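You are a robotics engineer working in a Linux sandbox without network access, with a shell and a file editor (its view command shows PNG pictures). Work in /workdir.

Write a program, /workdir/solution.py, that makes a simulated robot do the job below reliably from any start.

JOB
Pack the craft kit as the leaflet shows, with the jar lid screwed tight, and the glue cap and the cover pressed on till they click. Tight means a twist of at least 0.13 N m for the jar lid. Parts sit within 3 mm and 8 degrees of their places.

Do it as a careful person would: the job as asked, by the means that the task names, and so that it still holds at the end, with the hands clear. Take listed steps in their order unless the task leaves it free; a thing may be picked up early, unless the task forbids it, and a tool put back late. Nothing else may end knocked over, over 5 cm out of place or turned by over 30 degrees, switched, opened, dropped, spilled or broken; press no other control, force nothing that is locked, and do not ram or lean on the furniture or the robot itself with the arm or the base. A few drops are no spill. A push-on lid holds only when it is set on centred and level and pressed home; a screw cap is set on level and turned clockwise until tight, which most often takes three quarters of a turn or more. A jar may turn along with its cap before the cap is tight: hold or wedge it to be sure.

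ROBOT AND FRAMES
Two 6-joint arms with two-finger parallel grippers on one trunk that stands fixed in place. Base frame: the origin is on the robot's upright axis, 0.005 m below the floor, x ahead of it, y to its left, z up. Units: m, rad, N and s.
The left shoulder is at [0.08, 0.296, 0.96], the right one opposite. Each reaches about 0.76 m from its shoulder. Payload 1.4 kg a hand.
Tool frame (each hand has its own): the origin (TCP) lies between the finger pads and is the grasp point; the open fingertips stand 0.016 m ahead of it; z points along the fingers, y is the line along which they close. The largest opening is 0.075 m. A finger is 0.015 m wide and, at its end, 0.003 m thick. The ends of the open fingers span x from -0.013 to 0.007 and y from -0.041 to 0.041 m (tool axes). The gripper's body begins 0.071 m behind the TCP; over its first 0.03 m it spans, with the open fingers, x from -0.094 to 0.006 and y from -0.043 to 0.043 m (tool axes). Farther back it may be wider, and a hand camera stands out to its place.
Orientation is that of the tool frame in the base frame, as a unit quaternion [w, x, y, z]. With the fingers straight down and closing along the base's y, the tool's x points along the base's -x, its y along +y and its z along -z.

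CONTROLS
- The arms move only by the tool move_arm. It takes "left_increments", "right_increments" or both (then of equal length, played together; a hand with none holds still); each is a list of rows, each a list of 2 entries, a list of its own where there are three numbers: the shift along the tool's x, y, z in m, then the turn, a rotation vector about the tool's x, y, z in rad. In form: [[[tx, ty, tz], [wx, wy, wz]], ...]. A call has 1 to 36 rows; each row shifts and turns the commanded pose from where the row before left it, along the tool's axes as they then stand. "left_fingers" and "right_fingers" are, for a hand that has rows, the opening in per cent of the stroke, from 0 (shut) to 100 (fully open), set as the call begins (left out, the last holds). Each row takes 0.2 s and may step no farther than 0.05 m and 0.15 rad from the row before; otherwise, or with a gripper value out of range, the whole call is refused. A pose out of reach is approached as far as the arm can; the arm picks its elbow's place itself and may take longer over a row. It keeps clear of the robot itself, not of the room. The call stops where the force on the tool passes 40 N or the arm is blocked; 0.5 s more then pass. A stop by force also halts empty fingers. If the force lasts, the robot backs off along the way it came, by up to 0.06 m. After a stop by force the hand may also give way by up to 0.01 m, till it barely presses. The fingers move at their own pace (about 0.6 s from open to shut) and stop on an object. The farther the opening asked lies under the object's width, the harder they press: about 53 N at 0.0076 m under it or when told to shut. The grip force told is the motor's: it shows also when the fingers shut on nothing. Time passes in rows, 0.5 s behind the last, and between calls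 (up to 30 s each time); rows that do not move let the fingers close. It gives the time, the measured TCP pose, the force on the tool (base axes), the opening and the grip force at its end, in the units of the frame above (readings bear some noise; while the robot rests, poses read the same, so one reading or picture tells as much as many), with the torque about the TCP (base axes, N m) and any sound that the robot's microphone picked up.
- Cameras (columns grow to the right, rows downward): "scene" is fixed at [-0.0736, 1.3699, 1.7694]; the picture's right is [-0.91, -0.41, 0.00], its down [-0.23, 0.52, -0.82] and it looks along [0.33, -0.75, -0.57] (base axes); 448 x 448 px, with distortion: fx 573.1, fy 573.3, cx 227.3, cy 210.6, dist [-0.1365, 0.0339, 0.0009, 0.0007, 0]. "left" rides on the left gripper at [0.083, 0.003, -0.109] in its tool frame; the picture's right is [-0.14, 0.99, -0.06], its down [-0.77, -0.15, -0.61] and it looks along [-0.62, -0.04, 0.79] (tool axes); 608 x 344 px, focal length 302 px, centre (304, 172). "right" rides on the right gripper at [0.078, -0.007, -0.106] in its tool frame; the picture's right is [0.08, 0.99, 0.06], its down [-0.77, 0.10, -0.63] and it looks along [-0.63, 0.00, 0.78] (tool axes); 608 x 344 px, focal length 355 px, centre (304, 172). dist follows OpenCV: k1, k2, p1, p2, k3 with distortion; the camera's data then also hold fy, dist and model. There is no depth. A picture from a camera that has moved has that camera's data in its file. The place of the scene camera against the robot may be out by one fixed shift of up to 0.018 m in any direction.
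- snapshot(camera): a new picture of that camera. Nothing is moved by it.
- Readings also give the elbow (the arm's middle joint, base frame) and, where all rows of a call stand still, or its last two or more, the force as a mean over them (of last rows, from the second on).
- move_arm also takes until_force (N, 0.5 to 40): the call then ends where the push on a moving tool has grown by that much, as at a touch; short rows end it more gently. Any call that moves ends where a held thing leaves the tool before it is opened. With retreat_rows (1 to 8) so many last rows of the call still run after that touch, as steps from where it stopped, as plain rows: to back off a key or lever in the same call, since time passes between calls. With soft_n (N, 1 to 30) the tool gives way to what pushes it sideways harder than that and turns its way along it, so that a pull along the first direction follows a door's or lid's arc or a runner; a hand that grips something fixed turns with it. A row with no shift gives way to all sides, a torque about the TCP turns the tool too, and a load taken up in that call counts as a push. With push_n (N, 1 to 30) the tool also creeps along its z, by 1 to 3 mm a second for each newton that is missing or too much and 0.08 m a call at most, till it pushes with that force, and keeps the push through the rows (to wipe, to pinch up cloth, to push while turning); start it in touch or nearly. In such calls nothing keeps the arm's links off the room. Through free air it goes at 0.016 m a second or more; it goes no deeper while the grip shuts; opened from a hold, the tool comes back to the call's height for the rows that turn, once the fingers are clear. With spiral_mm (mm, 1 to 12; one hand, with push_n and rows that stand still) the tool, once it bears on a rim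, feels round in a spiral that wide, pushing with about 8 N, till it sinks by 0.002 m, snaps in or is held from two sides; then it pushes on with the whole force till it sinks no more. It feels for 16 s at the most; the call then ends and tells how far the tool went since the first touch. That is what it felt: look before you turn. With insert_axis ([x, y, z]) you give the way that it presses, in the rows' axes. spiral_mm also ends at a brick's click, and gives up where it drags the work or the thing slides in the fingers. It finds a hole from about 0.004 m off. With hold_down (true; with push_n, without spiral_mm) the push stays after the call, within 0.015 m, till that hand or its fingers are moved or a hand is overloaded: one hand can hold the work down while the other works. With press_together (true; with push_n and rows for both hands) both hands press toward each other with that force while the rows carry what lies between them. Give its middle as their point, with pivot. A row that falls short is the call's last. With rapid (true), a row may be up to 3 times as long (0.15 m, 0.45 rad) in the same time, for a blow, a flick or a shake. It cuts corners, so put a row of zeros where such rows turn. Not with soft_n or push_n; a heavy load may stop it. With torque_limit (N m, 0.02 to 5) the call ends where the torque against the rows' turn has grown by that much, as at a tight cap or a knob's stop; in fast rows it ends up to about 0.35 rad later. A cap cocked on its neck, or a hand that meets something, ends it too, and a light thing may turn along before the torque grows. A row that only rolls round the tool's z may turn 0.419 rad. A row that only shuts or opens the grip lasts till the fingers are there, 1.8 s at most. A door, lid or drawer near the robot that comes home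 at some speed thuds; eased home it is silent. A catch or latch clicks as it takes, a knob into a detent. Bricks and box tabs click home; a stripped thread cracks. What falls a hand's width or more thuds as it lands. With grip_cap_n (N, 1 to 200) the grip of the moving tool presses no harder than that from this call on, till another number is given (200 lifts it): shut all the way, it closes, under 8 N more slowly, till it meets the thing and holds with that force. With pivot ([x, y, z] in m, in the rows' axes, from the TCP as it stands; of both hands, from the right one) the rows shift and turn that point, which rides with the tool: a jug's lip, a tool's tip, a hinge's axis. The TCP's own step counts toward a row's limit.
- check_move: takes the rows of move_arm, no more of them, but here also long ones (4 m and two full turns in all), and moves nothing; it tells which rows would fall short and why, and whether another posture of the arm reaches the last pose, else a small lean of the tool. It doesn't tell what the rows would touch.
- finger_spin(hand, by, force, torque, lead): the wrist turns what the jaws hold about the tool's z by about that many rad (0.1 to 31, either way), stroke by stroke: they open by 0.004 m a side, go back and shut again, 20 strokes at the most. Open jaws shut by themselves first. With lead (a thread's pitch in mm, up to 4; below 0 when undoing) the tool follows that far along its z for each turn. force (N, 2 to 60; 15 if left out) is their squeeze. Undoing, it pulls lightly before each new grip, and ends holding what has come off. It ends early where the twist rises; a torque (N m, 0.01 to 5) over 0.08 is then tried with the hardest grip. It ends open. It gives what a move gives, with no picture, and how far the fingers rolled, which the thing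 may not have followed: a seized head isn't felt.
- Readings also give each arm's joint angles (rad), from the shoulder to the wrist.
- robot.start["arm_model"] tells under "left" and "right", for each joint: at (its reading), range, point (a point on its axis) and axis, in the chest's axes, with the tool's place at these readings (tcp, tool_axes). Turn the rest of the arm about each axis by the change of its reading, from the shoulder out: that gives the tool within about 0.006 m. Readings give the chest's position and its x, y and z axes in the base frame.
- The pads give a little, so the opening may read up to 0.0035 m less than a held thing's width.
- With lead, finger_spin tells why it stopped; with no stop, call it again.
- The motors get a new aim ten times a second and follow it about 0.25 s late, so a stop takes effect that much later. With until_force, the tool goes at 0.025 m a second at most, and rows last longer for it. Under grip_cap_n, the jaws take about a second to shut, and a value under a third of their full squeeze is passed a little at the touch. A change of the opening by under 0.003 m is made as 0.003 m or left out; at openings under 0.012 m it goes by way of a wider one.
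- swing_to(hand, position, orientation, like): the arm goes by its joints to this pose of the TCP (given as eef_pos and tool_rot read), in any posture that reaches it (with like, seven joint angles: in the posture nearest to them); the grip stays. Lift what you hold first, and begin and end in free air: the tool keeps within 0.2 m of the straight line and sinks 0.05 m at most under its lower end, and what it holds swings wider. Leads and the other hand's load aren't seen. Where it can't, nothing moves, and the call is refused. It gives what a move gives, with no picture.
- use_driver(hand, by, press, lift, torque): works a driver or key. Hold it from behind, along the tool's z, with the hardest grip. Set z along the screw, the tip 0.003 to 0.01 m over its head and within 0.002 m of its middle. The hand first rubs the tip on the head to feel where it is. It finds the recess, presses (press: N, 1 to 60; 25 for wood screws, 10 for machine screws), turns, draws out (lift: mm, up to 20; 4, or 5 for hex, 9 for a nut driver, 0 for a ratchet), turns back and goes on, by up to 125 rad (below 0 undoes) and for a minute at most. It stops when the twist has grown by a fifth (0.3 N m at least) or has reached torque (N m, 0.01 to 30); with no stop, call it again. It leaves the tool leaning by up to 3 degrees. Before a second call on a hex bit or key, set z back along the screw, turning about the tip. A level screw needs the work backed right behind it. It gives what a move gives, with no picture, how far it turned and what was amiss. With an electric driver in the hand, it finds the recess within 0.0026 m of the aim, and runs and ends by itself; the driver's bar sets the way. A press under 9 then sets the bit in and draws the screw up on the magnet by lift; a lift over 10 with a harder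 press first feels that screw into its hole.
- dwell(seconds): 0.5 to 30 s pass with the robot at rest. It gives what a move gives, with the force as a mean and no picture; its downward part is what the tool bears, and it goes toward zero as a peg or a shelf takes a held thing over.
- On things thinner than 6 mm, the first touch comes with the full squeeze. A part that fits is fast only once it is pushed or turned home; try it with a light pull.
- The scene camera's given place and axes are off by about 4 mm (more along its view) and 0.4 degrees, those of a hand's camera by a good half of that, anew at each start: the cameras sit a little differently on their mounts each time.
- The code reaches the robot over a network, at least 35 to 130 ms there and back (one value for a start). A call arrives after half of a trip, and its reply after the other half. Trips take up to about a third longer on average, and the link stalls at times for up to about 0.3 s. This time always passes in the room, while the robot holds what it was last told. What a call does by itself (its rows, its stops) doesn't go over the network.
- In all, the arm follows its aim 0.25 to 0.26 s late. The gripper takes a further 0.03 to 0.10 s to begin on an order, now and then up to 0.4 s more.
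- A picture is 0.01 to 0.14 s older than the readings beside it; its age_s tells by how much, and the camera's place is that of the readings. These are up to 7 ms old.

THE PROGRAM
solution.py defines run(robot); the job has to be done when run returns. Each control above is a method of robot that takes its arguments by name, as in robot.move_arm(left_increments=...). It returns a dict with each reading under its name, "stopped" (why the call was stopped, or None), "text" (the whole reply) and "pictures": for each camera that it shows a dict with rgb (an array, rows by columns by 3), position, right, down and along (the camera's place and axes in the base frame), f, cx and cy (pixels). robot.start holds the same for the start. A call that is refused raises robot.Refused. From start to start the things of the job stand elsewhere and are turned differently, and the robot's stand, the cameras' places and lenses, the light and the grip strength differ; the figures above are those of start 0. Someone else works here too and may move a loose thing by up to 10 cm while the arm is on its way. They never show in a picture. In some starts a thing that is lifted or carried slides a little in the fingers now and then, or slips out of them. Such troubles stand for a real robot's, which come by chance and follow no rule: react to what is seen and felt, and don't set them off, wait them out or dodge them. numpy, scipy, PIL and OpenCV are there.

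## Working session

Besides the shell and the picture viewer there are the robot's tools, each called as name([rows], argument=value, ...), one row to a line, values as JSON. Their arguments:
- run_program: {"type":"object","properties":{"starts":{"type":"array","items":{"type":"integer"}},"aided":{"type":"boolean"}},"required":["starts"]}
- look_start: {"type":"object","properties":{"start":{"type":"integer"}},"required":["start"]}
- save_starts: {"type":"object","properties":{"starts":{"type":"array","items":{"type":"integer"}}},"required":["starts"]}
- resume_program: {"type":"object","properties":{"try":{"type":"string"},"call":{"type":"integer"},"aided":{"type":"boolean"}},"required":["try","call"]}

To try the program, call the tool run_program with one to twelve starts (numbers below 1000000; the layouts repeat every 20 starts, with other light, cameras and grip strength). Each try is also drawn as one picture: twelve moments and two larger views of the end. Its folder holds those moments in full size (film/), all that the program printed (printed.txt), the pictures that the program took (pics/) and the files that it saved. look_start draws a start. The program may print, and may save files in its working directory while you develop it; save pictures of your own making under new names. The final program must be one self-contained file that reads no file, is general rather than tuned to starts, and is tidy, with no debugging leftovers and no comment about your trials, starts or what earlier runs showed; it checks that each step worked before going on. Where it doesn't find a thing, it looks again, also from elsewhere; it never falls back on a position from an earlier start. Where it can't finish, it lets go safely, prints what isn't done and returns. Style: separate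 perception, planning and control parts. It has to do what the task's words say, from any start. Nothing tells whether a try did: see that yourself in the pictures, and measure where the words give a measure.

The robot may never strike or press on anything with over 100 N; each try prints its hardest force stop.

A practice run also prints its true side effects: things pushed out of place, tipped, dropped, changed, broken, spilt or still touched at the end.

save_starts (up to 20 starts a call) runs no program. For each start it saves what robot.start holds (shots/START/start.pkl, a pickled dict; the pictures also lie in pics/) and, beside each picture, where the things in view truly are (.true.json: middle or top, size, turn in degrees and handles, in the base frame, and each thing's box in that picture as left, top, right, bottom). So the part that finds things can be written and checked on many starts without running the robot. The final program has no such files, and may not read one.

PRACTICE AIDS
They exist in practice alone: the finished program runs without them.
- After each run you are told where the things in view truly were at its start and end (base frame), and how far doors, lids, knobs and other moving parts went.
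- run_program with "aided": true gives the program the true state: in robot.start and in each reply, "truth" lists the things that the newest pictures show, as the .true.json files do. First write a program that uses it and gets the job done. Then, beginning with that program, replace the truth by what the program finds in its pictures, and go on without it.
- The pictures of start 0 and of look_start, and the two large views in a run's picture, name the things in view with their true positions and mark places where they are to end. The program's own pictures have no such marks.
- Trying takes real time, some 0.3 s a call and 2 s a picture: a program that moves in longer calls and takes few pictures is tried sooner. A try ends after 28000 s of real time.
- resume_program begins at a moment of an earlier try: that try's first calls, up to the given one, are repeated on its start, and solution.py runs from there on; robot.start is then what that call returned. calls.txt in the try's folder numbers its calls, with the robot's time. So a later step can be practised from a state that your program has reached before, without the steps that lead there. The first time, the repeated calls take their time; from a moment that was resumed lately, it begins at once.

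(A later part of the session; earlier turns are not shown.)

```bash
cd /workdir && cat src/s6_control.py | sed -n 1,520p
```

```text
# ======================================================================================
# Control
# ======================================================================================

STILL = [[0, 0, 0], [0, 0, 0]]
DEAD_BAND = np.array([0.0003, 0.0025, 0.0009, 0.0026, 0.0034, 0.0037])  # how far each joint trails its aim
TOUCH, GUARD_FORCE = 9, 22  # N
HARDEST_GRIP = 200  # N
TIGHT = 0.14  # N m
TIGHTENING = [(34, 0.17), (35, 0.16), (36, 0.15), (36, TIGHT)]  # push (N) and twist (N m), as the jar keeps slipping
SCREWING = (2.5, 22)  # rad; a lid that binds sooner, or still doesn't after that, hasn't caught the thread
MOST_STEPS = 30  # for each part


class Setback(Exception):
    """A step didn't work out. weight is how many further steps that uses up."""

    def __init__(self, reason, weight=2):
        super().__init__(reason)
        self.weight = weight


class Arms:
    """Motions of the two arms, in calibrated poses."""

    def __init__(self, robot, calibration):
        self.robot, self.calibration, self.readings = robot, calibration, robot.start
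        self.slack = {hand: np.zeros(6) for hand in HANDS}
        self.push, self.clicked = 0.0, False

    def joints(self, hand):
        return backward(hand, tool_reading(self.readings, hand))

    def tool(self, hand):
        return self.calibration.tool_at(hand, self.joints(hand))

    def opening(self, hand):
        return self.readings[hand + "_opening"]

    def load(self, hand):
        """How hard the tool presses down. Along a stretched arm, the force read is mostly the joints' friction."""
        joints, force = self.joints(hand), np.array(self.readings[hand + "_wrist_force"])
        shoulder, _, wrist, _ = forward(hand, joints)[1]
        along = (wrist - shoulder) / norm((wrist - shoulder)[:2])
        return force[2] - (joints[2] < 0.8) * along[2] * (force[:2] @ along[:2])

    def look(self, hand):
        return self.calibration.place(View(self.robot.snapshot(camera=hand)["pictures"][hand], self.readings, hand))

    def play(self, hand, rows, opening=None, **options):
        if opening is not None:
            options[hand + "_fingers"] = float(np.clip(100 * opening / FULL_OPENING, 0, 100))
        for k in range(0, len(rows), 36):
            try:
                self.readings = self.robot.move_arm(**{hand + "_increments": rows[k:k + 36]}, **options)
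            except self.robot.Refused as refusal:
                raise Setback(f"refused: {refusal}") from refusal
            self.clicked |= bool(re.search("^heard.*(snap|click)", self.readings["text"], re.MULTILINE))
            if self.readings["stopped"]:
                raise Setback(self.readings["stopped"])

    def squeeze(self, hand, force):
        self.play(hand, [STILL] * 3, 0, grip_cap_n=force)

    def _aim(self, hand, aims, rest, **options):
        steps = [inverse(a) @ b for a, b in itertools.pairwise(forward(hand, aims)[0])]
        self.play(hand, [[s[:3, 3].tolist(), rotvec(s).tolist()] for s in steps] + [STILL] * rest, **options)

    def follow(self, hand, path, pace=0.04, swing=0.135, rest=1, **options):
        """Runs through the postures at up to pace metres and swing radians a row, easing in and out."""
        path = np.vstack([np.linspace(a, b, 4) for a, b in itertools.pairwise(path)])
        twists = np.array([twist_between(a, b) for a, b in itertools.pairwise(forward(hand, path)[0])])
        gone = np.r_[0, np.cumsum(np.maximum(norm(twists[:, :3]) / pace, norm(twists[:, 3:]) / swing) + 1e-9)]
        speeds = np.r_[0.3, 0.7, np.ones(int(gone[-1]) - 1), 0.7, 0.3] if gone[-1] > 1 else np.ones(1)
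        stops = np.r_[0, np.cumsum(speeds)] * gone[-1] / speeds.sum()
        path = np.stack([np.interp(stops, gone, column) for column in path.T], -1)
        aims = [path[0] + self.slack[hand]]
        for before, joints in itertools.pairwise(path):
            self.slack[hand] = np.clip(self.slack[hand] + 4 * (joints - before), -DEAD_BAND, DEAD_BAND)
            aims.append(joints + self.slack[hand])
        self._aim(hand, aims + self.push * give(hand, path), rest, **options)

    def straight(self, hand, *targets, pace=0.015, **options):
        poses = [nudged(a, t * twist_between(a, b)) for a, b in itertools.pairwise([self.tool(hand), *targets])
                 for t in np.linspace(0, 1, 6)]
        path = self.calibration.joints_for(hand, np.array(poses))
        self.follow(hand, [self.joints(hand), *limited(path[1:] + self.joints(hand) - path[0])], pace, **options)

    def lift(self, hand, height, **options):
        self.straight(hand, shifted(self.tool(hand), UP * height), **options)

    def reach(self, hand, target, tolerance, **options):
        """Goes straight to a pose in free air and makes up for what the soft joints leave."""
        nearest = self.calibration.tool_at(hand, limited(self.calibration.joints_for(hand, target)))
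        if norm((nearest - target)[:3, 3]) > 0.005:
            raise Setback("the arm doesn't reach")
        for gain in (1, 0.8, 0.7, 0.6):
            self.straight(hand, nudged(self.tool(hand), gain * twist_between(self.tool(hand), target)), **options)
            miss = twist_between(self.tool(hand), target)
            if norm(miss[:3] * [1, 1, 0.6]) < tolerance and norm(miss[3:]) < 12 * tolerance:
                return
            if self.load(hand) > TOUCH:
                break
        if norm(miss[:3]) > 0.005:
            raise Setback("the hand doesn't get to its place")

    def turn(self, hand, centre, angle, **options):
        """Turns about the upright through a point of the tool; returns whether a torque limit ended that, and where."""
        start, stopped = self.tool(hand), False
        axis = frame(apply(start, centre))
        try:
            self.straight(hand, *(axis @ upright(0, 0, 0, share * angle) @ inverse(axis) @ start
                                  for share in np.linspace(0.1, 1, 10)), swing=0.1, **options)
        except Setback as stop:
            if "torque grew" not in str(stop):
                raise
            stopped = True
        return stopped, yaw_of(self.tool(hand) @ inverse(start))

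    def bear(self, hand, force):
        """Presses straight down with this force on what the tool touches, or nearly touches."""
        for _ in range(11):
            joints, change = self.joints(hand), np.clip(force - self.load(hand), -12, 7)
            if abs(change) < 2:
                break
            self._aim(hand, joints + np.outer(self.load(hand) + np.linspace(0, change, 3), give(hand, joints)), 3)
        self.push = force

    def ease(self, hand):
        if self.load(hand) > 5:
            self.bear(hand, 2.5)
        self.push = 0.0


class Packer:
    """Carries the leaflet's steps out."""

    def __init__(self, robot):
        self.scene = Scene()
        self.calibration, self.space = self.scene.calibration, Space(self.scene)
        self.planner, self.arms = Planner(self.scene, self.space), Arms(robot, self.calibration)
        self.working, self.given_up = None, set()
        self.screwed = 0.0

    # ---- getting about and looking

    def travel(self, hand, joints, opening=None, pace=0.045):
        if self.working not in (None, hand):
            self.park()
        scene, self.working = self.scene, hand
        load = scene.hull(scene.held, scene.in_hand) if scene.held else np.zeros((0, 3))
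        path, short = self.space.route(hand, self.arms.joints(hand), limited(joints),
                                       self.arms.opening(hand) if opening is None else opening, load)
        if short > 0.02:
            raise Setback("no clear way")
        self.arms.follow(hand, path, pace, rest=2, opening=opening)

    def park(self):
        if self.working:
            self.travel(self.working, parked(self.working), 0.02)
        self.working = None

    def begin(self):
        """Parks the arms and measures the fingertips, against another background if they don't show well."""
        for hand in HANDS:
            views = [self.arms.look(hand)]
            for roll in (0, 0.7, -0.7):
                self.arms.follow(hand, [self.arms.joints(hand), parked(hand, roll)], rest=2)
                views.append(self.arms.look(hand))
                if self.calibration.see_fingers(views):
                    break
            if roll:
                self.arms.follow(hand, [self.arms.joints(hand), parked(hand)])

    def look_from(self, hand, joints):
        self.travel(hand, joints, 0.003)
        return self.arms.look(hand)

    def observe(self, hand):
        """Looks, and returns the poses of the base and the loose parts that show."""
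        view = self.arms.look(hand)
        base = self.scene.observe_base(view)
        return {BASE: None if base is None else level(base), **self.scene.observe_loose(view)}

    def survey(self):
        """Looks all over the table for the base and the missing parts; from the second time on, for fallen ones too."""
        scene = self.scene
        views = [self.look_from(hand, joints) for hand, joints in self.planner.lookouts()]
        self.calibration.see_table(views)
        if not scene.base_found:
            scene.find_base(views)
        if not scene.base_found:
            raise Setback("the base doesn't show", 6)
        missing = scene.missing()
        fallen = [stance for stance in FALLEN if stance.stances[0] in missing and self.planner.rounds > 1]
        scene.find_parts([self.calibration.place(view) for view in views], missing + fallen)
        self.space.learn()

    def search(self, part):
        """Looks for a part round where it was last."""
        place, views = self.scene.lost[part], []
        for hand, joints in self.planner.lookouts_on(place):
            views.append(self.look_from(hand, joints))
            base = self.scene.observe_base(views[-1])
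            if base is not None and part not in FASTENED and self.scene.observe_seated(views[-1], part, base):
                return
            if len(views) > 1:
                self.scene.find_parts(views, part.stances, around(place))
            if self.scene.stance(part):
                return

    def inspect(self, parts):
        """Makes sure that these parts sit in their seats."""
        scene, doubts = self.scene, dict.fromkeys(parts, 0)
        for hand, joints in self.planner.lookouts_on(self.calibration.base[:3, 3]):
            view = self.look_from(hand, joints)
            base = scene.observe_base(view)
            for part in list(doubts) if base is not None else ():
                verdict = scene.observe_seated(view, part, base)
                doubts[part] += verdict is False
                if verdict:
                    del doubts[part]
            if not doubts:
                return
        wrong = [part for part, count in doubts.items() if count > 1]
        for part in wrong:
            scene.lose(part, scene.seat(part))
        if wrong:
            raise Setback(f"the {wrong[0].name} isn't in its seat")

    # ---- taking and leaving

    def locate(self, move):
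        """Looks at the part that the hand is near, and returns its pose if all is still about as planned."""
        before, seen = dict(self.scene.loose), self.observe(move.hand)
        if move.part in self.scene.seated and seen[BASE] is not None:
            seen[move.part] = self.scene.seat(move.part, seen[BASE])
        if seen.get(move.part) is None:
            self.scene.lose(move.part, move.start)
            raise Setback(f"the {move.part.name} isn't where it was")
        pose = turned_like(move.part, seen[move.part], move.start)
        change = twist_between(move.start, pose)
        if norm(change[:3]) > 0.012 or norm(change[3:]) > 0.15:
            raise Setback(f"the {move.part.name} has moved")
        for other, at in before.items():
            if other not in self.scene.loose or norm((self.scene.loose[other] - at)[:3, 3]) > 0.025:
                raise Setback(f"the {other.name} has moved", 0)
        return pose

    def holds(self, move):
        """Whether anything is between the shut fingers; a part that has slid may hang by its neck."""
        return 0.005 < self.arms.opening(move.hand) < move.hold.width * self.scene.size + 0.006

    def grip(self, move):
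        """Shuts the fingers on the part and returns its pose."""
        hand, arms = move.hand, self.arms
        standoff = self.planner.standoff(move.part, move.hold, move.start @ move.grasp)
        self.travel(hand, self.calibration.joints_for(hand, shifted(move.start @ move.grasp, standoff)),
                    self.planner.opening(move.hold))
        arms.reach(hand, shifted(self.locate(move) @ move.grasp, standoff - 0.008 * unit(standoff)), 0.0015)
        pose = self.locate(move)
        self.shut_on(move, pose)
        return pose

    def shut_on(self, move, pose):
        self.arms.reach(move.hand, pose @ move.grasp, 0.0012, pace=0.005, rest=2, until_force=GUARD_FORCE)
        self.arms.squeeze(move.hand, move.part.squeeze)
        if abs(self.arms.opening(move.hand) + 0.001 - move.hold.width * self.scene.size) > 0.0045:
            raise Setback(f"the fingers missed the {move.part.name}")

    def take(self, move):
        """Grips the part, once more if the first grip is seen to be too far off for seating it, and lifts it."""
        scene, arms, hand = self.scene, self.arms, move.hand
        pose = self.grip(move)
        scene.observe_grip(arms.look(hand), move.part, pose, move.grasp)
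        if move.kind == "seat" and norm((inverse(scene.in_hand) - move.grasp)[:3, 3] * [0.5, 0.5, 1]) > 0.0018:
            pose = arms.tool(hand) @ scene.in_hand
            arms.play(hand, [STILL] * 2, self.planner.opening(move.hold))
            self.shut_on(move, pose)
            scene.observe_grip(arms.look(hand), move.part, pose, move.grasp)
        arms.lift(hand, 0.025, pace=0.008, rest=2)
        scene.observe_held(arms.look(hand))

    def carry(self, move, height):
        """Brings the held part over its goal."""
        tool = shifted(self.planner.placing(move), UP * height)
        self.travel(move.hand, self.calibration.joints_for(move.hand, tool), pace=0.03)
        if not self.holds(move):
            raise Setback(f"the {move.part.name} has slipped out")

    def let_go(self, move):
        arms, hand = self.arms, move.hand
        arms.ease(hand)
        self.scene.held = None
        arms.play(hand, [STILL] * 2, self.planner.opening(move.hold) - 0.006 * (move.kind == "seat"))
        tool, stance = arms.tool(hand), self.scene.stance(move.part) or move.part
        arms.straight(hand, shifted(tool, self.planner.standoff(stance, move.hold, tool)), pace=0.008, rest=2)

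    def set_down(self, move):
        arms, scene = self.arms, self.scene
        self.carry(move, 0.025)
        view = arms.look(move.hand)
        scene.observe_base(view)
        scene.observe_held(view)
        tool = self.planner.placing(move)
        arms.reach(move.hand, shifted(tool, UP * 0.006), 0.0015, pace=0.005, until_force=GUARD_FORCE)
        if arms.load(move.hand) < TOUCH:
            arms.straight(move.hand, shifted(tool, UP * -0.002), pace=0.003)
        scene.leave(move.part, move.goal)
        self.let_go(move)
        self.observe(move.hand)

    # ---- the kinds of move

    def relay(self, move):
        """Carries a part to a resting place."""
        self.take(move)
        self.set_down(move)

    def slide(self, move):
        """Grips the base and draws it over the table."""
        arms, hand, lift = self.arms, move.hand, UP * 0.002
        self.grip(move)
        try:
            arms.straight(hand, shifted(arms.tool(hand), lift), shifted(move.goal @ move.grasp, lift), pace=0.008)
        finally:
            self.calibration.loosen_base(0.01, arms.tool(hand) @ inverse(move.grasp))
        self.let_go(move)
        self.observe(hand)

    def drag(self, move):
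        """Draws a thing that can't be gripped where it is with the closed fingertips."""
        scene, arms, hand = self.scene, self.arms, move.hand
        self.travel(hand, self.calibration.joints_for(hand, shifted(move.start @ move.grasp, UP * 0.025)), 0.0)
        tool, pull = self.locate(move) @ move.grasp, (move.goal - move.start)[:3, 3]
        arms.reach(hand, shifted(tool, UP * 0.003), 0.0015, pace=0.005)
        arms.bear(hand, 5)
        arms.straight(hand, shifted(arms.tool(hand), pull), pace=0.005)
        arms.ease(hand)
        arms.lift(hand, 0.04, pace=0.01, rest=2)
        scene.lose(move.part, move.goal)
        if move.part is not BASE:
            self.search(move.part)
            if (scene.loose.get(move.part, move.goal) - move.start)[:3, 3] @ unit(pull) < 0.006:
                raise Setback(f"the {move.part.name} didn't come along", 0)

    def seat(self, move):
        """Takes a part and puts it in its place in the kit."""
        part, scene = move.part, self.scene
        self.take(move)
        self.insert(move)
        scene.seated[part] = scene.place(part)
        if part in (CAP, COVER):
            scene.fast.add(part)
        self.screwed = 0.0
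        self.let_go(move)
        if part not in scene.fast:
            self.confirm(move)

    def screw(self, move):
        """One clockwise stroke on the lid.

        Once the lid binds, the hand bears down to hold the jar still. It has to meet the full twist twice, and then
        turns on a little.
        """
        arms, hand, pose = self.arms, move.hand, self.grip(move)
        centre, left = (inverse(arms.tool(hand)) @ pose)[:3, 3] * [1, 0, 1], -yaw_of(inverse(move.start) @ move.goal)
        hard, tight = TIGHTENING[int(np.clip((self.screwed - 10) / 2, 0, len(TIGHTENING) - 1))]
        arms.squeeze(hand, HARDEST_GRIP)
        stops = 0
        for push, twist, most in ((14, 0.05, left), (hard, tight, left), (hard, TIGHT, 0.6), (hard, 0.22, 0.7)):
            arms.bear(hand, push)
            stopped, gone = arms.turn(hand, centre, -min(left, most), torque_limit=twist)
            stops, left, self.screwed = stops + stopped, left + gone, self.screwed - gone
            if not stopped or left < 0.6:
                break
        arms.ease(hand)
        if stops > 2 and self.screwed < SCREWING[0] or self.screwed > SCREWING[1]:
            arms.bear(hand, 14)
            arms.turn(hand, centre, -yaw_of(inverse(move.start) @ move.goal) - left + 0.3)
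            arms.ease(hand)
            self.scene.unseat(LID, self.scene.seat(LID))
            raise Setback("the lid hasn't caught the thread")
        if stops > 2 and self.scene.fingertips_over(arms.look(hand), LID) > -0.0015:
            self.scene.fast.add(LID)
        self.let_go(move)
        self.confirm(move)

    # ---- putting a part into its seat

    def gauge(self, move, sunk=False):
        """Looks at the held part and its seat; returns the tool, the part and the seat as they appear."""
        scene, view = self.scene, self.arms.look(move.hand)
        base = scene.observe_base(view)
        rim_merges = move.part is COVER and (view.tool @ scene.in_hand)[2, 3] < self.calibration.table + 0.04
        if base is None or not (rim_merges or scene.observe_held(view, sunk) or sunk):
            raise Setback(f"lost sight of the {move.part.name} or its seat")
        pose = view.tool @ scene.in_hand
        seat = turned_like(move.part, scene.seat(move.part, base), pose)
        if norm((seat - move.goal)[:3, 3]) > 0.02:
            raise Setback("the base has moved")
        return view.tool, pose, seat

    def line_up(self, move, offset, tolerance):
        """Corrects by sight till the part hangs level at this offset from its seat; returns the tool pose for that."""
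        for attempt in range(7):
            tool, pose, seat = self.gauge(move)
            target, rim = shifted(seat, offset), move.part.shape.rim * self.scene.size
            aim, misses = target @ inverse(pose) @ tool, apply(target, rim) - apply(pose, rim)
            if norm(misses * [1, 1, 0.45]).max() < tolerance * (1 + 0.15 * attempt):
                return aim
            self.arms.reach(move.hand, aim, tolerance, pace=0.005, until_force=GUARD_FORCE)
        raise Setback(f"the {move.part.name} can't be lined up")

    def sink(self, move, aim, height):
        """Lowers the tool to aim; returns whether the part is felt and seen to reach this height over its seat."""
        arms, hand, size = self.arms, move.hand, self.scene.size
        above = shifted(aim, UP * ((arms.tool(hand) - aim)[2, 3] - 0.0015))
        arms.straight(hand, above, shifted(aim, UP * -0.002), pace=0.003, rest=2)
        felt, entry = (arms.tool(hand) - aim)[2, 3], min(move.part.entry, 12) * size
        self.calibration.loosen_base(0.001)
        _, pose, seat = self.gauge(move, sunk=True)
        seen = apply(inverse(seat) @ pose, move.part.shape.rim * size)[:, 2] - height
        if move.part is SPOOL and not height:  # halfway down its post, it slides the rest when it is let go
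            return seen.mean() < entry and np.ptp(seen) < entry
        on_the_rim = seen.mean() > (0.75 * (entry - height) - felt if move.part is LID else entry / 2)
        return felt < 0.0025 and seen.max() < 0.63 * entry and np.ptp(seen) < 0.46 * entry and not on_the_rim

    def insert(self, move):
        """Lowers the part into its seat. Further attempts aim off along the line of sight, the least sure direction."""
        part, hand, arms = move.part, move.hand, self.arms
        entry, rest = part.entry * self.scene.size, {LID: 0.0045, CAP: 0.0015, COVER: 0.002}.get(part, 0)
        hover, stages = entry + 0.003, (entry - 0.003, rest) if part is SPOOL else (rest,)
        self.carry(move, 0.075 if part is COVER else entry + 0.02)
        for aside in (0, 0, 0.0015, -0.0015):
            if part is COVER:
                self.line_up(move, UP * 0.072, 0.003)
            ahead = unit(np.cross(arms.tool(hand)[:3, 1], UP))
            aim = self.line_up(move, UP * hover + aside * ahead, 0.0011 if part is COVER else 0.0008)
            sunk = all(self.sink(move, shifted(aim, UP * (height - hover)), height) for height in stages)
            if sunk and (part not in (CAP, COVER) or self.press_home(move)):
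                return
            arms.ease(hand)
            arms.lift(hand, (aim - arms.tool(hand))[2, 3] + 0.003, pace=0.006)
        raise Setback(f"the {part.name} doesn't go in")

    def press_home(self, move):
        """Presses harder and harder till there is a click; returns whether there was one."""
        for force in (6, 12, 18, 24, 29, 33):
            if not self.arms.clicked:
                if force > 0.6 * move.part.squeeze:
                    self.arms.squeeze(move.hand, force / 0.6)
                self.arms.bear(move.hand, force)
        return self.arms.clicked

    def confirm(self, move):
        """Looks whether the part that was just let go sits right, from other sides too if that is in doubt."""
        view = self.arms.look(move.hand)
        base = self.scene.observe_base(view)
        if base is None or not self.scene.observe_seated(view, move.part, base):
            if move.part in self.scene.loose:
                raise Setback(f"the {move.part.name} sits askew")
            self.inspect([move.part])

    # ---- the job

    def execute(self, move):
        self.arms.clicked = False
        try:
            getattr(self, move.kind)(move)
        except Setback:
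            self.planner.failures.append((move.hand, (move.goal if self.scene.held else move.start) @ move.grasp))
            self.recover(move)
            if touched := [part for part in (move.part, CARRIER.get(move.part)) if part in self.scene.seated]:
                self.inspect(touched)
            raise

    def recover(self, move):
        """Leaves the hand empty and raised; a part that it still holds goes back to where it was taken."""
        scene, arms, hand = self.scene, self.arms, move.hand
        arms.ease(hand)
        if scene.held and self.holds(move):
            try:
                arms.lift(hand, 0.07 if move.part is COVER else 0.03, pace=0.008)
                return self.set_down(move._replace(kind="relay", goal=move.start))
            except Setback as setback:
                print(setback)
        if scene.held:
            scene.lose(move.part, arms.tool(hand))
        if self.working == hand:
            arms.play(hand, [STILL] * 2, self.planner.opening(move.hold) if move.hold else 0)
            arms.lift(hand, 0.04, pace=0.01)

    def step(self, part):
        """Does the next thing that this part needs."""
        scene = self.scene
        if scene.base_found:
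            for other in scene.missing():
                if other in scene.lost and (other is part or other not in self.given_up):
                    self.search(other)
        for _ in range(2):
            if not scene.base_found or part in scene.missing() or set(scene.missing()) - self.given_up:
                self.survey()
        self.given_up = set(scene.missing())
        if part in self.given_up:
            raise Setback(f"the {part.name} doesn't show", 12)
        if part not in scene.undone():
            return
        move = self.planner.next_move(part)
        if not move:
            self.survey()
            raise Setback(f"no way to get at the {part.name}", 10)
        if part is COVER and move.kind == "seat":
            self.inspect([other for other in scene.seated if other not in CARRIER.values()])
        self.execute(move)

    def pack(self):
        """Works through the leaflet. When a part has used half of its steps up, the base is looked for anew."""
        self.begin()
        budget, doubted = dict.fromkeys(PARTS, MOST_STEPS), set()
```

```bash
cd /workdir && cat src/s1b_kit.py && grep -n "def observe_held" -A48 src/s4_find.py && cat dev/t_spool2.py
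```

```text
def ring(radius, z, arc=None):
    """Points round the axis; with arc, only that many rad to each side of the x axis."""
    angles = np.linspace(-arc, arc, 4) if arc else np.arange(8) * np.pi / 4
    return np.c_[radius * np.cos(angles), radius * np.sin(angles), z + 0 * angles]


def spots(xs, ys, z):
    return np.array([(x, y, z) for x in xs for y in ys], float)


class Hold(NamedTuple):
    """A place to grip: the fingertips' height, the width, the direction across it (None: any), a handicap."""

    height: float
    width: float
    across: float | None = 0.0
    at: tuple = (0, 0)
    handicap: float = 0.0
    room: float = 16


class Part:
    """A kind of thing in the kit.

    period: the turn after which it looks the same (0 if round). seat: its place in the base.
    patches: (colour, points) that tell it from the others; a round part's x axis faces the camera.
    squeeze: the grip force for it. entry: how far over its seat it begins to engage.
    """

    def __init__(self, name, shape, period, seat, holds, patches, squeeze=25, entry=7):
        self.name, self.shape, self.period, self.holds, self.patches = name, shape, period, holds, patches
        self.seat, self.squeeze, self.entry = np.array(seat, float), squeeze, entry
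        self.righted, self.stances = None, [self]


class Fallen(Part):
    """A further stance of a part, a quarter turn on from the one before (righted): first lying, then upturned."""

    def __init__(self, part, period, patches, upturned_shape=None):
        manner, shape = ("upturned", upturned_shape) if upturned_shape else ("lying", Tipped(part.shape))
        holds = [Hold(max(shape.height / 2 - 9, 2.5), part.holds[0].width, side * np.pi / 2) for side in (-1, 1)]
        super().__init__(f"{manner} {part.name}", shape, period, part.seat, holds, patches, part.squeeze)
        self.righted, self.stances = part.stances[-1], part.stances
        self.stances.append(self)


def turned_like(part, pose, model):
    """Of the poses in which the part looks the same, the one nearest to the model."""
    turn = yaw_of(inverse(pose) @ model)
    return pose @ upright(0, 0, 0, turn - wrap(turn, part.period) if part.period else turn)


def chalk(colour, x):
    shape = Shape((15, 66, 0), 15).block((15, 65.9, 0), 0.65, 14.6)
    for y in (-12.3, 12.3):
        shape.lines((-7.55, y, 1), (-7.55, y, 15.1), (7.55, y, 15.1), (7.55, y, 1))
    return Part(colour + " chalk", shape, np.pi, (x, -26, 10),
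                [Hold(8.3, 15), Hold(8.3, 66, np.pi / 2, handicap=0.6), Hold(7.5, 15, at=(0, 20), handicap=2)],
                [("black", ring(4, 15)), (colour, spots((-3, 3), (18, 28), 15)),
                 (colour, spots((-3, 3), (-18, -28), 15)), ("not black", ring(24, 7))])


CHALKS = [chalk(colour, -92 + 33 * i) for i, colour in enumerate(("orange", "yellow", "grey", "pink"))]
STAMP = Part("stamp",
             Shape((30, 30, 0), 27).block((29.9, 29.9, 0), 4.4, 26.7).loops((28, 28, 0), 0)
             .loops(disc(5.66), 27.5, contrast=DARKER).loops(disc(10.13), 27.5, contrast=DARK_LINE),
             np.pi / 2, (45, -40, 10), [Hold(10.5, 30)],
             [("ink", ring(1.5, 27)), ("wood", ring(12, 27))])
SPOOL = Part("spool",
             Shape(disc(17), 42).cone(16.1, 4, 16.1, 38, contrast=REDDER).cone(17, 38, 17, 41.6)
             .loops(disc(17), 0.1, 41.8).loops(disc(16.1), 4.2, contrast=REDDER)
             .loops(disc(17), 37.9, contrast=LESS_RED).loops(disc(5), 41.6, contrast=DARKER),
             0, (40, 41, 17), [Hold(16, 34)],
             [("yarn", ring(16, 22, 0.8)), ("pale wood", ring(11, 42)), ("not black", ring(16, 22, 0.8))], entry=24)
ROLL = Part("sticker roll",
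            Shape(disc(21), 20).cone(20.9, 0, 20.9, 19.9).loops(disc(20.9), 0.1, 19.9).pocket(disc(12.3), 1, 19.4),
            0, (84, -1, 17), [Hold(4.5, 42)],
            [("white", ring(16.5, 20)), ("shade", ring(4, 20))], entry=12)
BOTTLE = Part("glue bottle",
              Shape(disc(13), 60).cone(13.1, 0, 13.1, 39).cone(13.1, 39, 11, 43.6)
              .cone(5.6, 45, 5.6, 50).cone(5.6, 50, 2.1, 60).loops(disc(13.1), 1)
              .loops(disc(13.1), 10.7, contrast=DARKER).loops(disc(13.1), 15.6, contrast=LIGHTER)
              .loops(disc(11), 43.6).loops(disc(5.6), 44.8).loops(disc(2.1), 60),
              0, (-85, 40, 10), [Hold(17, 26), Hold(31, 26, handicap=4)],
              [("blue", ring(13, 13, 0.8)), ("label", ring(13, 37, 0.8)), ("white", ring(8, 45))], squeeze=18)
JAR = Part("glitter jar",
           Shape(disc(18), 43).cone(17.9, 0, 17.9, 32, opaque=False).cone(16.8, 2, 16.8, 30, contrast=GOLDEN)
           .loops(disc(17.8), 0).loops(disc(16.8), 1.9, 30, contrast=GOLDEN).loops(disc(15.4), 42.3),
           0, (-22, 40, 10), [Hold(14, 36), Hold(24, 36, handicap=4)],
           [("glitter", ring(11, 30.6)), ("dim glitter", ring(16.8, 16, 0.8)), ("clear", ring(-15.4, 38, 0.6))])
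CAP = Part("glue cap",
           Shape(disc(8.8), 20).cone(8.5, 0, 6.9, 20).loops(disc(8.5), 0.1).loops(disc(6.9), 20),
           0, (-85, 40, 54.6), [Hold(5, 17)],
           [("red", ring(3, 20)), ("red", ring(8, 10, 0.5)),
            ("not red", np.vstack([spots([0], (-16, 16), 10), (-15, 0, 20), (15, 0, 0)]))], entry=16)
LID = Part("jar lid",
           Shape(disc(18.5), 11).cone(18.4, 0, 18.4, 10.7).loops(disc(18.4), 0.8).loops(disc(18.2), 10.7),
           0, (-22, 40, 45), [Hold(2.5, 37)],
           [("black", ring(13, 11)), ("not black", ring(29, 5))], entry=8.5)
HANDLE = Shape((70, 16, 0), 101.5).block((68.6, 15.3, 0), 81, 99.6)
HANDLE_HULL = np.vstack([spots((-35, 35), (-8, 8), z) for z in (81, 100)])
COVER = Part("cover",
             Shape((234.6, 144.3, 10), 101.5, 2.5).block((68.6, 15.3, 0), 81, 99.6)
             .loops((231.9, 141.7, 9), 1.3, contrast=TEAL_LINE),
             np.pi, (0, 0, 4.5),
             [Hold(85, 16, np.pi / 2), Hold(85, 70, handicap=0.7), Hold(85, 16, np.pi / 2, (-16, 0), 4)],
             [("teal", ring(4, 99)), ("teal", spots((-29, -15, 15, 29), [0], 99)),
              ("not teal", spots((-50, 0, 50), (-30, 30), 92))], squeeze=45, entry=12.5)
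CARRIER = {CAP: BOTTLE, LID: JAR}
FASTENED = [CAP, LID, COVER]
PARTS = CHALKS + [STAMP, SPOOL, ROLL, BOTTLE, JAR] + FASTENED

FALLEN = [
    Fallen(STAMP, 2 * np.pi, [("wood", ring(5, 30)), ("wood", spots((-6, 10), (-11, 11), 30)),
                              ("rubber", spots([-11.5], (-8, 0, 8), 29))]),
    Fallen(SPOOL, np.pi, [("yarn", ring(7, 32)), ("pale wood", spots((-19, 19), (-4, 4), 33.5))]),
    Fallen(ROLL, np.pi, [("white", ring(8, 41)), ("white", spots((-8.5, 8.5), (-10, 0, 10), 40))]),
    Fallen(BOTTLE, 2 * np.pi, [("lit label", ring(4, 26)), ("white", spots((-25, 20), [0], 22)),
                               ("lit blue", spots([-17], (-5, 0, 5), 25.5))]),
    Fallen(JAR, 2 * np.pi, [("lit glitter", ring(5, 34)), ("lit glitter", spots([-15], (-6, 6), 33)),
                            ("clear", spots([16], (-6, 0, 6), 31))]),
    Fallen(CAP, 2 * np.pi, [("red", ring(3, 16)), ("not red", ring(19, 8))]),
    Fallen(LID, 2 * np.pi, [("black", ring(3, 36.5)), ("not black", ring(30, 18))]),
    Fallen(STAMP, np.pi / 2, [("rubber", ring(10, 27)), ("not red", ring(24, 27))],
           Shape((30, 30, 0), 27).block((29.9, 29.9, 0), 0.3, 22.6).loops((28, 28, 0), 27)),
    Fallen(CAP, 0, CAP.patches, Shape(disc(8.8), 20).cone(6.9, 0, 8.5, 20).loops(disc(6.9), 0).loops(disc(8.5), 20)),
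    Fallen(LID, 0, LID.patches, LID.shape)]
LID_MOUTH = Shape(disc(18.5), 11).loops(disc(15.9), 10.9, contrast=DARKER)  # all that tells an upturned lid


def base_shape():
    shape = Shape((240, 150, 12.5), 41, 3).block((240, 150, 12.5), 0, 4.5).block((226.4, 136.2, 6.5), 4.5, 17)
    for part in CHALKS + [STAMP, BOTTLE, JAR]:
        shape.pocket(part.shape.outline + [1.6, 1.6, 0 if part.period else 0.8], 10, 15.8, part.seat[:2])
    for part in CHALKS:
        shape.loops((12.2, 56.4, 0), 10, at=part.seat[:2])
    for part, radius, top in ((SPOOL, 3.8, 40), (ROLL, 11.3, 28.2)):
        shape.cone(radius, 17, radius, top, part.seat[:2]).loops(disc(radius), 17, top, at=part.seat[:2])
    return shape


BASE = Part("base", base_shape(), 2 * np.pi, (0, 0, 0),
            [Hold(20, 22.6, None, (84, -1))] + [Hold(11.5, 16.4, 0, (x, -26), 0.2, 13) for x in (-9.5, -75.5)], [], 45)
BY_THE_ROLL = Hold(21.5, 42, None, (84, -1))  # for the base, once the roll covers its hub
FINGERTIP = [(-26.8, 0, -10), (-6.6, 0, 16), (5.3, 0, 16), (5.3, 2.7, 16), (5.3, 7.8, -12)]

# Colours as (middle, spread) of the tones that View.tones gives.
PALETTE = {
    "teal": ((-0.51, 0.1, -0.25), (0.14, 0.12, 0.25)), "black": ((-0.03, 0.08, -0.65), (0.045, 0.07, 0.16)),
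    "orange": ((0.4, -0.3, -0.25), (0.09, 0.21, 0.19)), "yellow": ((0.06, -0.59, -0.13), (0.07, 0.18, 0.19)),
    "grey": ((-0.06, 0.15, -0.14), (0.04, 0.06, 0.17)), "pink": ((0.39, 0.31, -0.09), (0.09, 0.12, 0.18)),
    "ink": ((0.01, 0.0, -0.65), (0.06, 0.1, 0.16)), "wood": ((0.07, -0.09, -0.11), (0.05, 0.08, 0.16)),
    "yarn": ((0.42, -0.15, -0.43), (0.1, 0.18, 0.25)), "pale wood": ((0.07, -0.1, -0.06), (0.05, 0.08, 0.17)),
    "white": ((-0.06, 0.1, 0.1), (0.04, 0.06, 0.19)), "shade": ((-0.02, 0.03, -0.65), (0.04, 0.07, 0.23)),
    "blue": ((-0.05, 0.15, -0.54), (0.07, 0.12, 0.22)), "label": ((-0.03, 0.04, -0.01), (0.04, 0.08, 0.22)),
    "lit blue": ((-0.22, 0.45, -0.33), (0.1, 0.17, 0.22)), "lit label": ((-0.04, 0.05, 0.22), (0.04, 0.08, 0.2)),
    "lit glitter": ((0.03, -0.17, -0.13), (0.045, 0.075, 0.16)), "rubber": ((0.35, -0.05, -0.4), (0.12, 0.15, 0.22)),
    "red": ((0.53, 0.0, -0.42), (0.15, 0.2, 0.25)), "clear": ((-0.03, 0.06, 0.04), (0.03, 0.05, 0.15)),
    "glitter": ((0.03, -0.08, -0.11), (0.045, 0.09, 0.16)), "dim glitter": ((0.03, -0.05, -0.3), (0.045, 0.09, 0.18)),
}

308:    def observe_held(self, view, sunk=False):
309-        """Follows the part, which may have slid in the fingers; returns whether it was seen there."""
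310-        guess = view.tool @ self.in_hand
311-        turned, group = turned_like(self.held, guess, self.seat(self.held)), self.in_kit(self.held) if sunk else None
312-        sight = functools.partial(self._sight_held, view, group=group)
313-        best, slid = sight(turned, FIRM_IN_HAND, 0), sight(turned, SLID_IN_HAND, 14)
314-        if best.quality < max(0.7, slid.quality - 0.04) or slid.departure() > 1.5:
315-            pads = view.tool @ frame(PAD)
316-            slides = [shifted(pads @ frame(axes=turns(1, pitch)) @ inverse(pads) @ turned, -UP * drop)
317-                      for drop in (0, 0.007, 0.014, 0.021)[:1 if sunk else 4] for pitch in (0, -0.18, 0.18, -0.4, 0.4)]
318-            slid = max((sight(pose, SLID_IN_HAND, 14) for pose in slides),
319-                       key=lambda s: s.support - 0.3 * norm(twist_between(turned, s.pose)[3:]))
320-            slid = sight(slid.pose, SLID_IN_HAND, 0)
321-            unturned = sight(frame(slid.pose[:3, 3], turned[:3, :3]), FIRM_IN_HAND, 0)
322-            off_colour = slid.colours < 0.2 * best.colours
323-            merits = [s.support + bonus - 10 * max(norm((s.pose @ inverse(turned) @ pads - pads)[:2, 3]) - 0.005, 0)
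324-                      for s, bonus in ((best, 0.035), (unturned, 0.022), (slid, -0.08 * off_colour))]
325-            best = (best, unturned, slid)[np.argmax(merits)]
326-        if best.quality > self.SEEN:
327-            self.in_hand = inverse(view.tool) @ best.pose @ inverse(turned) @ guess
328-        return best.quality > self.SEEN
329-
330-    def fingertips_over(self, view, part):
331-        """How far over the foot of the upright part between them the fingertips are."""
332-        guesses = [level(view.tool @ frame((PAD[0], 0, TIP + height))) for height in np.arange(-0.024, 0.007, 0.006)]
333-        best = max((self._sight_held(view, guess, FIRM_IN_HAND, 8, part=part) for guess in guesses),
334-                   key=lambda s: s.support)
335-        return (inverse(view.tool) @ best.pose)[2, 3] - TIP
336-
337-    def observe_seated(self, view, part, base):
338-        """Whether the part is seen in its seat; None if this view can't tell."""
339-        seat, group = base @ frame(part.seat * self.size), self.in_kit(part)
340-        hidden_by = self.in_front(view, part, seat)
341-        free = Sighting(view, part, self.size, seat, IN_SEAT, hidden_by, 12, group=group)
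342-        if free.share < 0.4 or free.count < 25:
343-            return None
344-        flush = Sighting(view, part, self.size, seat, LEVEL_IN_SEAT, hidden_by, group=group)
345-        off = inverse(seat) @ free.pose
346-        highest = apply(off, part.shape.rim * self.size)[:, 2].max() - 0.0035 * (part is LID and part not in self.fast)
347-        askew = norm(off[:2, 3]) > 0.0028 or off[2, 3] < -0.0035 or highest > 0.0033 or tilt_of(off) > 0.13
348-        close = norm((seat - view.camera)[:3, 3]) < 0.22 and part not in FASTENED
349-        if askew and close and free.quality > max(flush.quality + 0.035, 0.65):
350-            self.unseat(part, free.pose)
351-            return False
352-        best = flush if askew else free
353-        if best.quality < max(free.quality - 0.05, self.SEEN) or best.score < (0.14 if best.quality > 0.65 else 0.22):
354-            return False
355-        if best.score < 0.33:
356-            return None
# error of the last hover gauge before each first sink of the spool, in the base's axes (size only)
import glob,re,numpy as np
rows=[]
for f in sorted(glob.glob('/workdir/runs/0[456]*_start*/log.txt')):
    part=None; last=None
    for l in open(f):
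        if l.startswith('MOVE'): part=l.split()[2]; mv=l.split(); last=None
        if part=='spool' and l.startswith(' gauge') and 'TRUE' in l:
            v=[np.array(x.split(),float) for x in re.findall(r'\[([^\]]*)\]',l)]; t=int(re.search(r'tilt(\d+)',l)[1])
            if l.startswith(' gaugeS') and last is not None: rows.append((f[14:26],mv[4],mv[5],last[0][2],last[2][0],np.hypot(*v[0][:2]),v[0][2],np.hypot(*v[1]),v[2][0],t,F)); last=None
            elif not l.startswith(' gaugeS'): last=v
        m=re.search(r'F \[([^\]]*)\]',l)
        if m: F=float(m[1].split()[2])
print(len(rows))
A=np.array([r[3:] for r in rows]); print(np.percentile(A,[5,25,50,75,95],axis=0).round(1))
for r in sorted(rows,key=lambda r:-r[7])[:12]: print(*r[:3],'hover seen %.1f true %.1f | stage 1 seen off %.1f z %.1f | true off %.1f z %.1f tilt %d | Fz %.1f'%r[3:])
```

```bash
cd /workdir && cat dev/build.py && ls dev && ls dev/hooks* 2>/dev/null; cat dev/ed.py
```

```text
import glob,sys
s=''.join(open(f).read() for f in sorted(glob.glob('/workdir/src/s*.py')))
if len(sys.argv)<2 or sys.argv[1]!='final':
    for f in ['hooks']+sys.argv[1:]: s+=f"\nexec(compile(open('/workdir/dev/{f}.py').read(),'{f}','exec'))\n"
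open('/workdir/solution.py','w').write(s)
__pycache__
ba.pkl
ba.py
basefits.pkl
bias.py
build.py
calib.pkl
cases.pkl
cases.py
colours.pkl
colours2.pkl
cols.pkl
cols.py
cover.py
crop2.py
crops.py
ctx
data.py
drags.txt
e_.py
ed.py
endcheck.py
final_030.py
final_043.py
final_065.py
final_068.py
find_new.pkl
find_new.txt
find_old.pkl
fing.py
fit_b.py
fit_c.py
fit_e.py
fit_f.py
fit_p.py
fit_q.py
gone.pkl
gz.py
hand.py
hist.py
hooks.py
judge.py
kin.py
lay.py
layouts.pkl
leaf.py
lg
lid.txt
ls.py
models.py
mont.py
ortho.py
ov.py
prof
rect.py
resume.txt
show.py
side.py
src_057
src_062
src_065
src_before_righting
st.py
summ
surveys.py
syn_a.txt
syn_b.txt
t_.py
t_2.py
t_3.py
t_4.py
t_bias.py
t_cap.py
t_cast.py
t_fall.py
t_fall2.py
t_fall3.py
t_find.py
t_fing.py
t_fol.py
t_fol2.py
t_gone.py
t_grip.py
t_hand.py
t_hand2.py
t_hang.py
t_held.py
t_hollow.py
t_jar.py
t_pal.py
t_pal2.py
t_pal3.py
t_plan.py
t_right.py
t_seat.py
t_seat2.py
t_seat3.py
t_sheet.py
t_sink.py
t_sink2.py
t_spool.py
t_spool2.py
t_sunk.py
t_syn.py
t_syn2.py
t_x.py
tip.txt
tips.py
tmp_c.py
vis.py
where.py
x_drag.py
x_far.py
x_lid.py
x_play.py
x_res.py
x_stiff.py
x_thr.py
x_tip.py
xlib.py
zoom.py
zoomp.py
dev/hooks.py
def sub(f,a,b):
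    import glob
    f=glob.glob('/workdir/src/'+f+'_*.py')[0] if '.' not in f else '/workdir/'+f
    s=open(f).read(); assert s.count(a)==1,(a,s.count(a)); open(f,'w').write(s.replace(a,b))
def between(f,a,b,new):
    import glob
    s=open(glob.glob(f'/workdir/src/{f}_*')[0]).read(); i=s.index(a); sub(f,s[i:s.index(b,i)],new)
```

```bash
cd /workdir && ls runs | tail -30; grep -n "MOVE" runs/069_start332/log.txt 2>/dev/null | head -30; ls runs/069_start332; head -30 runs/069_start332/printed.txt; grep -n "MOVE\|gauge" runs/067_start312/log.txt | grep -A14 spool | head -60
```

```text
067_start311
067_start312
067_start313
067_start314
067_start315
067_start316
067_start317
067_start318
067_start319
067_start320
068_start321
068_start322
068_start323
068_start324
068_start325
068_start326
068_start327
068_start328
068_start329
068_start330
069_start331
069_start332
069_start333
069_start334
069_start335
069_start336
069_start337
069_start338
069_start339
069_start340
calls.txt
film
film.png
pics
printed.txt
solution.py
the spool isn't in its seat
the spool isn't in its seat
The kit is packed.
454:MOVE @217 spool seat right lean0 w34 cost0.0 [ 313.7 -435.3] [ 399.8 -100.3] cpu58
503: gauge [-0.2  0.  44.6  0.2 -0.3 -0. ] TRUE [ 1.7 -2.3] z[46.1 87.1] tilt2 yaw-81.0
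533: gauge [-0.4 -0.3 23.9 -0.1  0.2  0. ] TRUE [ 1.7 -2.3] z[26.1 66.1] tilt2 yaw-81.0
546: gaugeS [-1.4 -0.8 20.7 -0.1  0.1  0. ] TRUE [ 1.7 -3.3] z[22.1 63.1] tilt2 yaw-81.0
559: gaugeS [-18.7  -9.1   7.  -13.1  25.6  -0. ] TRUE [  8.3 -14. ] z[ 6.1 60.1] tilt47 yaw-79.0
605:MOVE @257 lying spool relay right lean0 w34 cost1.5 [ 379.2 -110.5] [ 425. -250.] cpu66
643:MOVE @275 lying spool relay right lean49 w34 cost0.6 [ 425.6 -251.5] [ 420.9 -268.8] cpu70
729:MOVE @295 spool seat right lean0 w34 cost0.0 [ 426.3 -252.4] [401.  -99.2] cpu73
758: gauge [-0.6  0.8 42.5 -0.1 -0.1  0. ] TRUE [-1.4 -0.5] z[43.1 82.1] tilt0 yaw-13.0
765: gauge [-1.6  1.4 26.4  0.2  0.  -0. ] TRUE [-2.4 -1.5] z[27.1 66.1] tilt0 yaw-13.0
773: gauge [ 0.3  0.1 24.9  0.1  0.  -0. ] TRUE [-0.5  0.6] z[25.1 65.1] tilt0 yaw-13.0
780: gaugeS [ 0.2 -0.7 18.1 -0.2  0.2 -0. ] TRUE [0.5 0.6] z[18.1 58.1] tilt0 yaw-13.0
787: gaugeS [ 0.3  0.3  0.3  0.1  0.  -0. ] TRUE [-0.5  0.6] z[ 0.1 40.1] tilt0 yaw-13.0
797:MOVE @320 sticker roll relay right lean44 w42 cost1.8 [616.5  57.9] [ 425. -250.] cpu75
831:MOVE @338 sticker roll seat right lean0 w42 cost0.2 [ 430.  -249.2] [ 361.1 -138.4] cpu76
862: gauge [ 0.4 -1.2 31.6 -0.1  0.2  0. ] TRUE [0.4 0.1] z[32.1 51.1] tilt0 yaw213.0
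869: gauge [ 0.1  0.9 13.7 -0.1  0.5  0. ] TRUE [-1.6 -0. ] z[14.1 33.1] tilt0 yaw213.0
876: gauge [-0.2 -0.3 14.1 -0.3 -0.1 -0. ] TRUE [-0.6  0. ] z[15.1 34.1] tilt0 yaw213.0
883: gaugeS [ 0.3  0.4 -0.2 -0.2  0.   0. ] TRUE [-0.6  0. ] z[ 0.1 19.1] tilt0 yaw213.0
894:MOVE @363 glue bottle seat right lean27 w26 cost0.9 [ 618.9 -292. ] [404.6  17.6] cpu78
928: gauge [ 0.1 -0.9 28.4  0.5 -0.2  0. ] TRUE [0.6 0.4] z[28.6 84.6] tilt1 yaw266.0
938: gauge [ 0.3 -0.1  8.7 -0.1 -0.1  0. ] TRUE [-0.4  0.4] z[ 8.6 64.6] tilt0 yaw266.0
```

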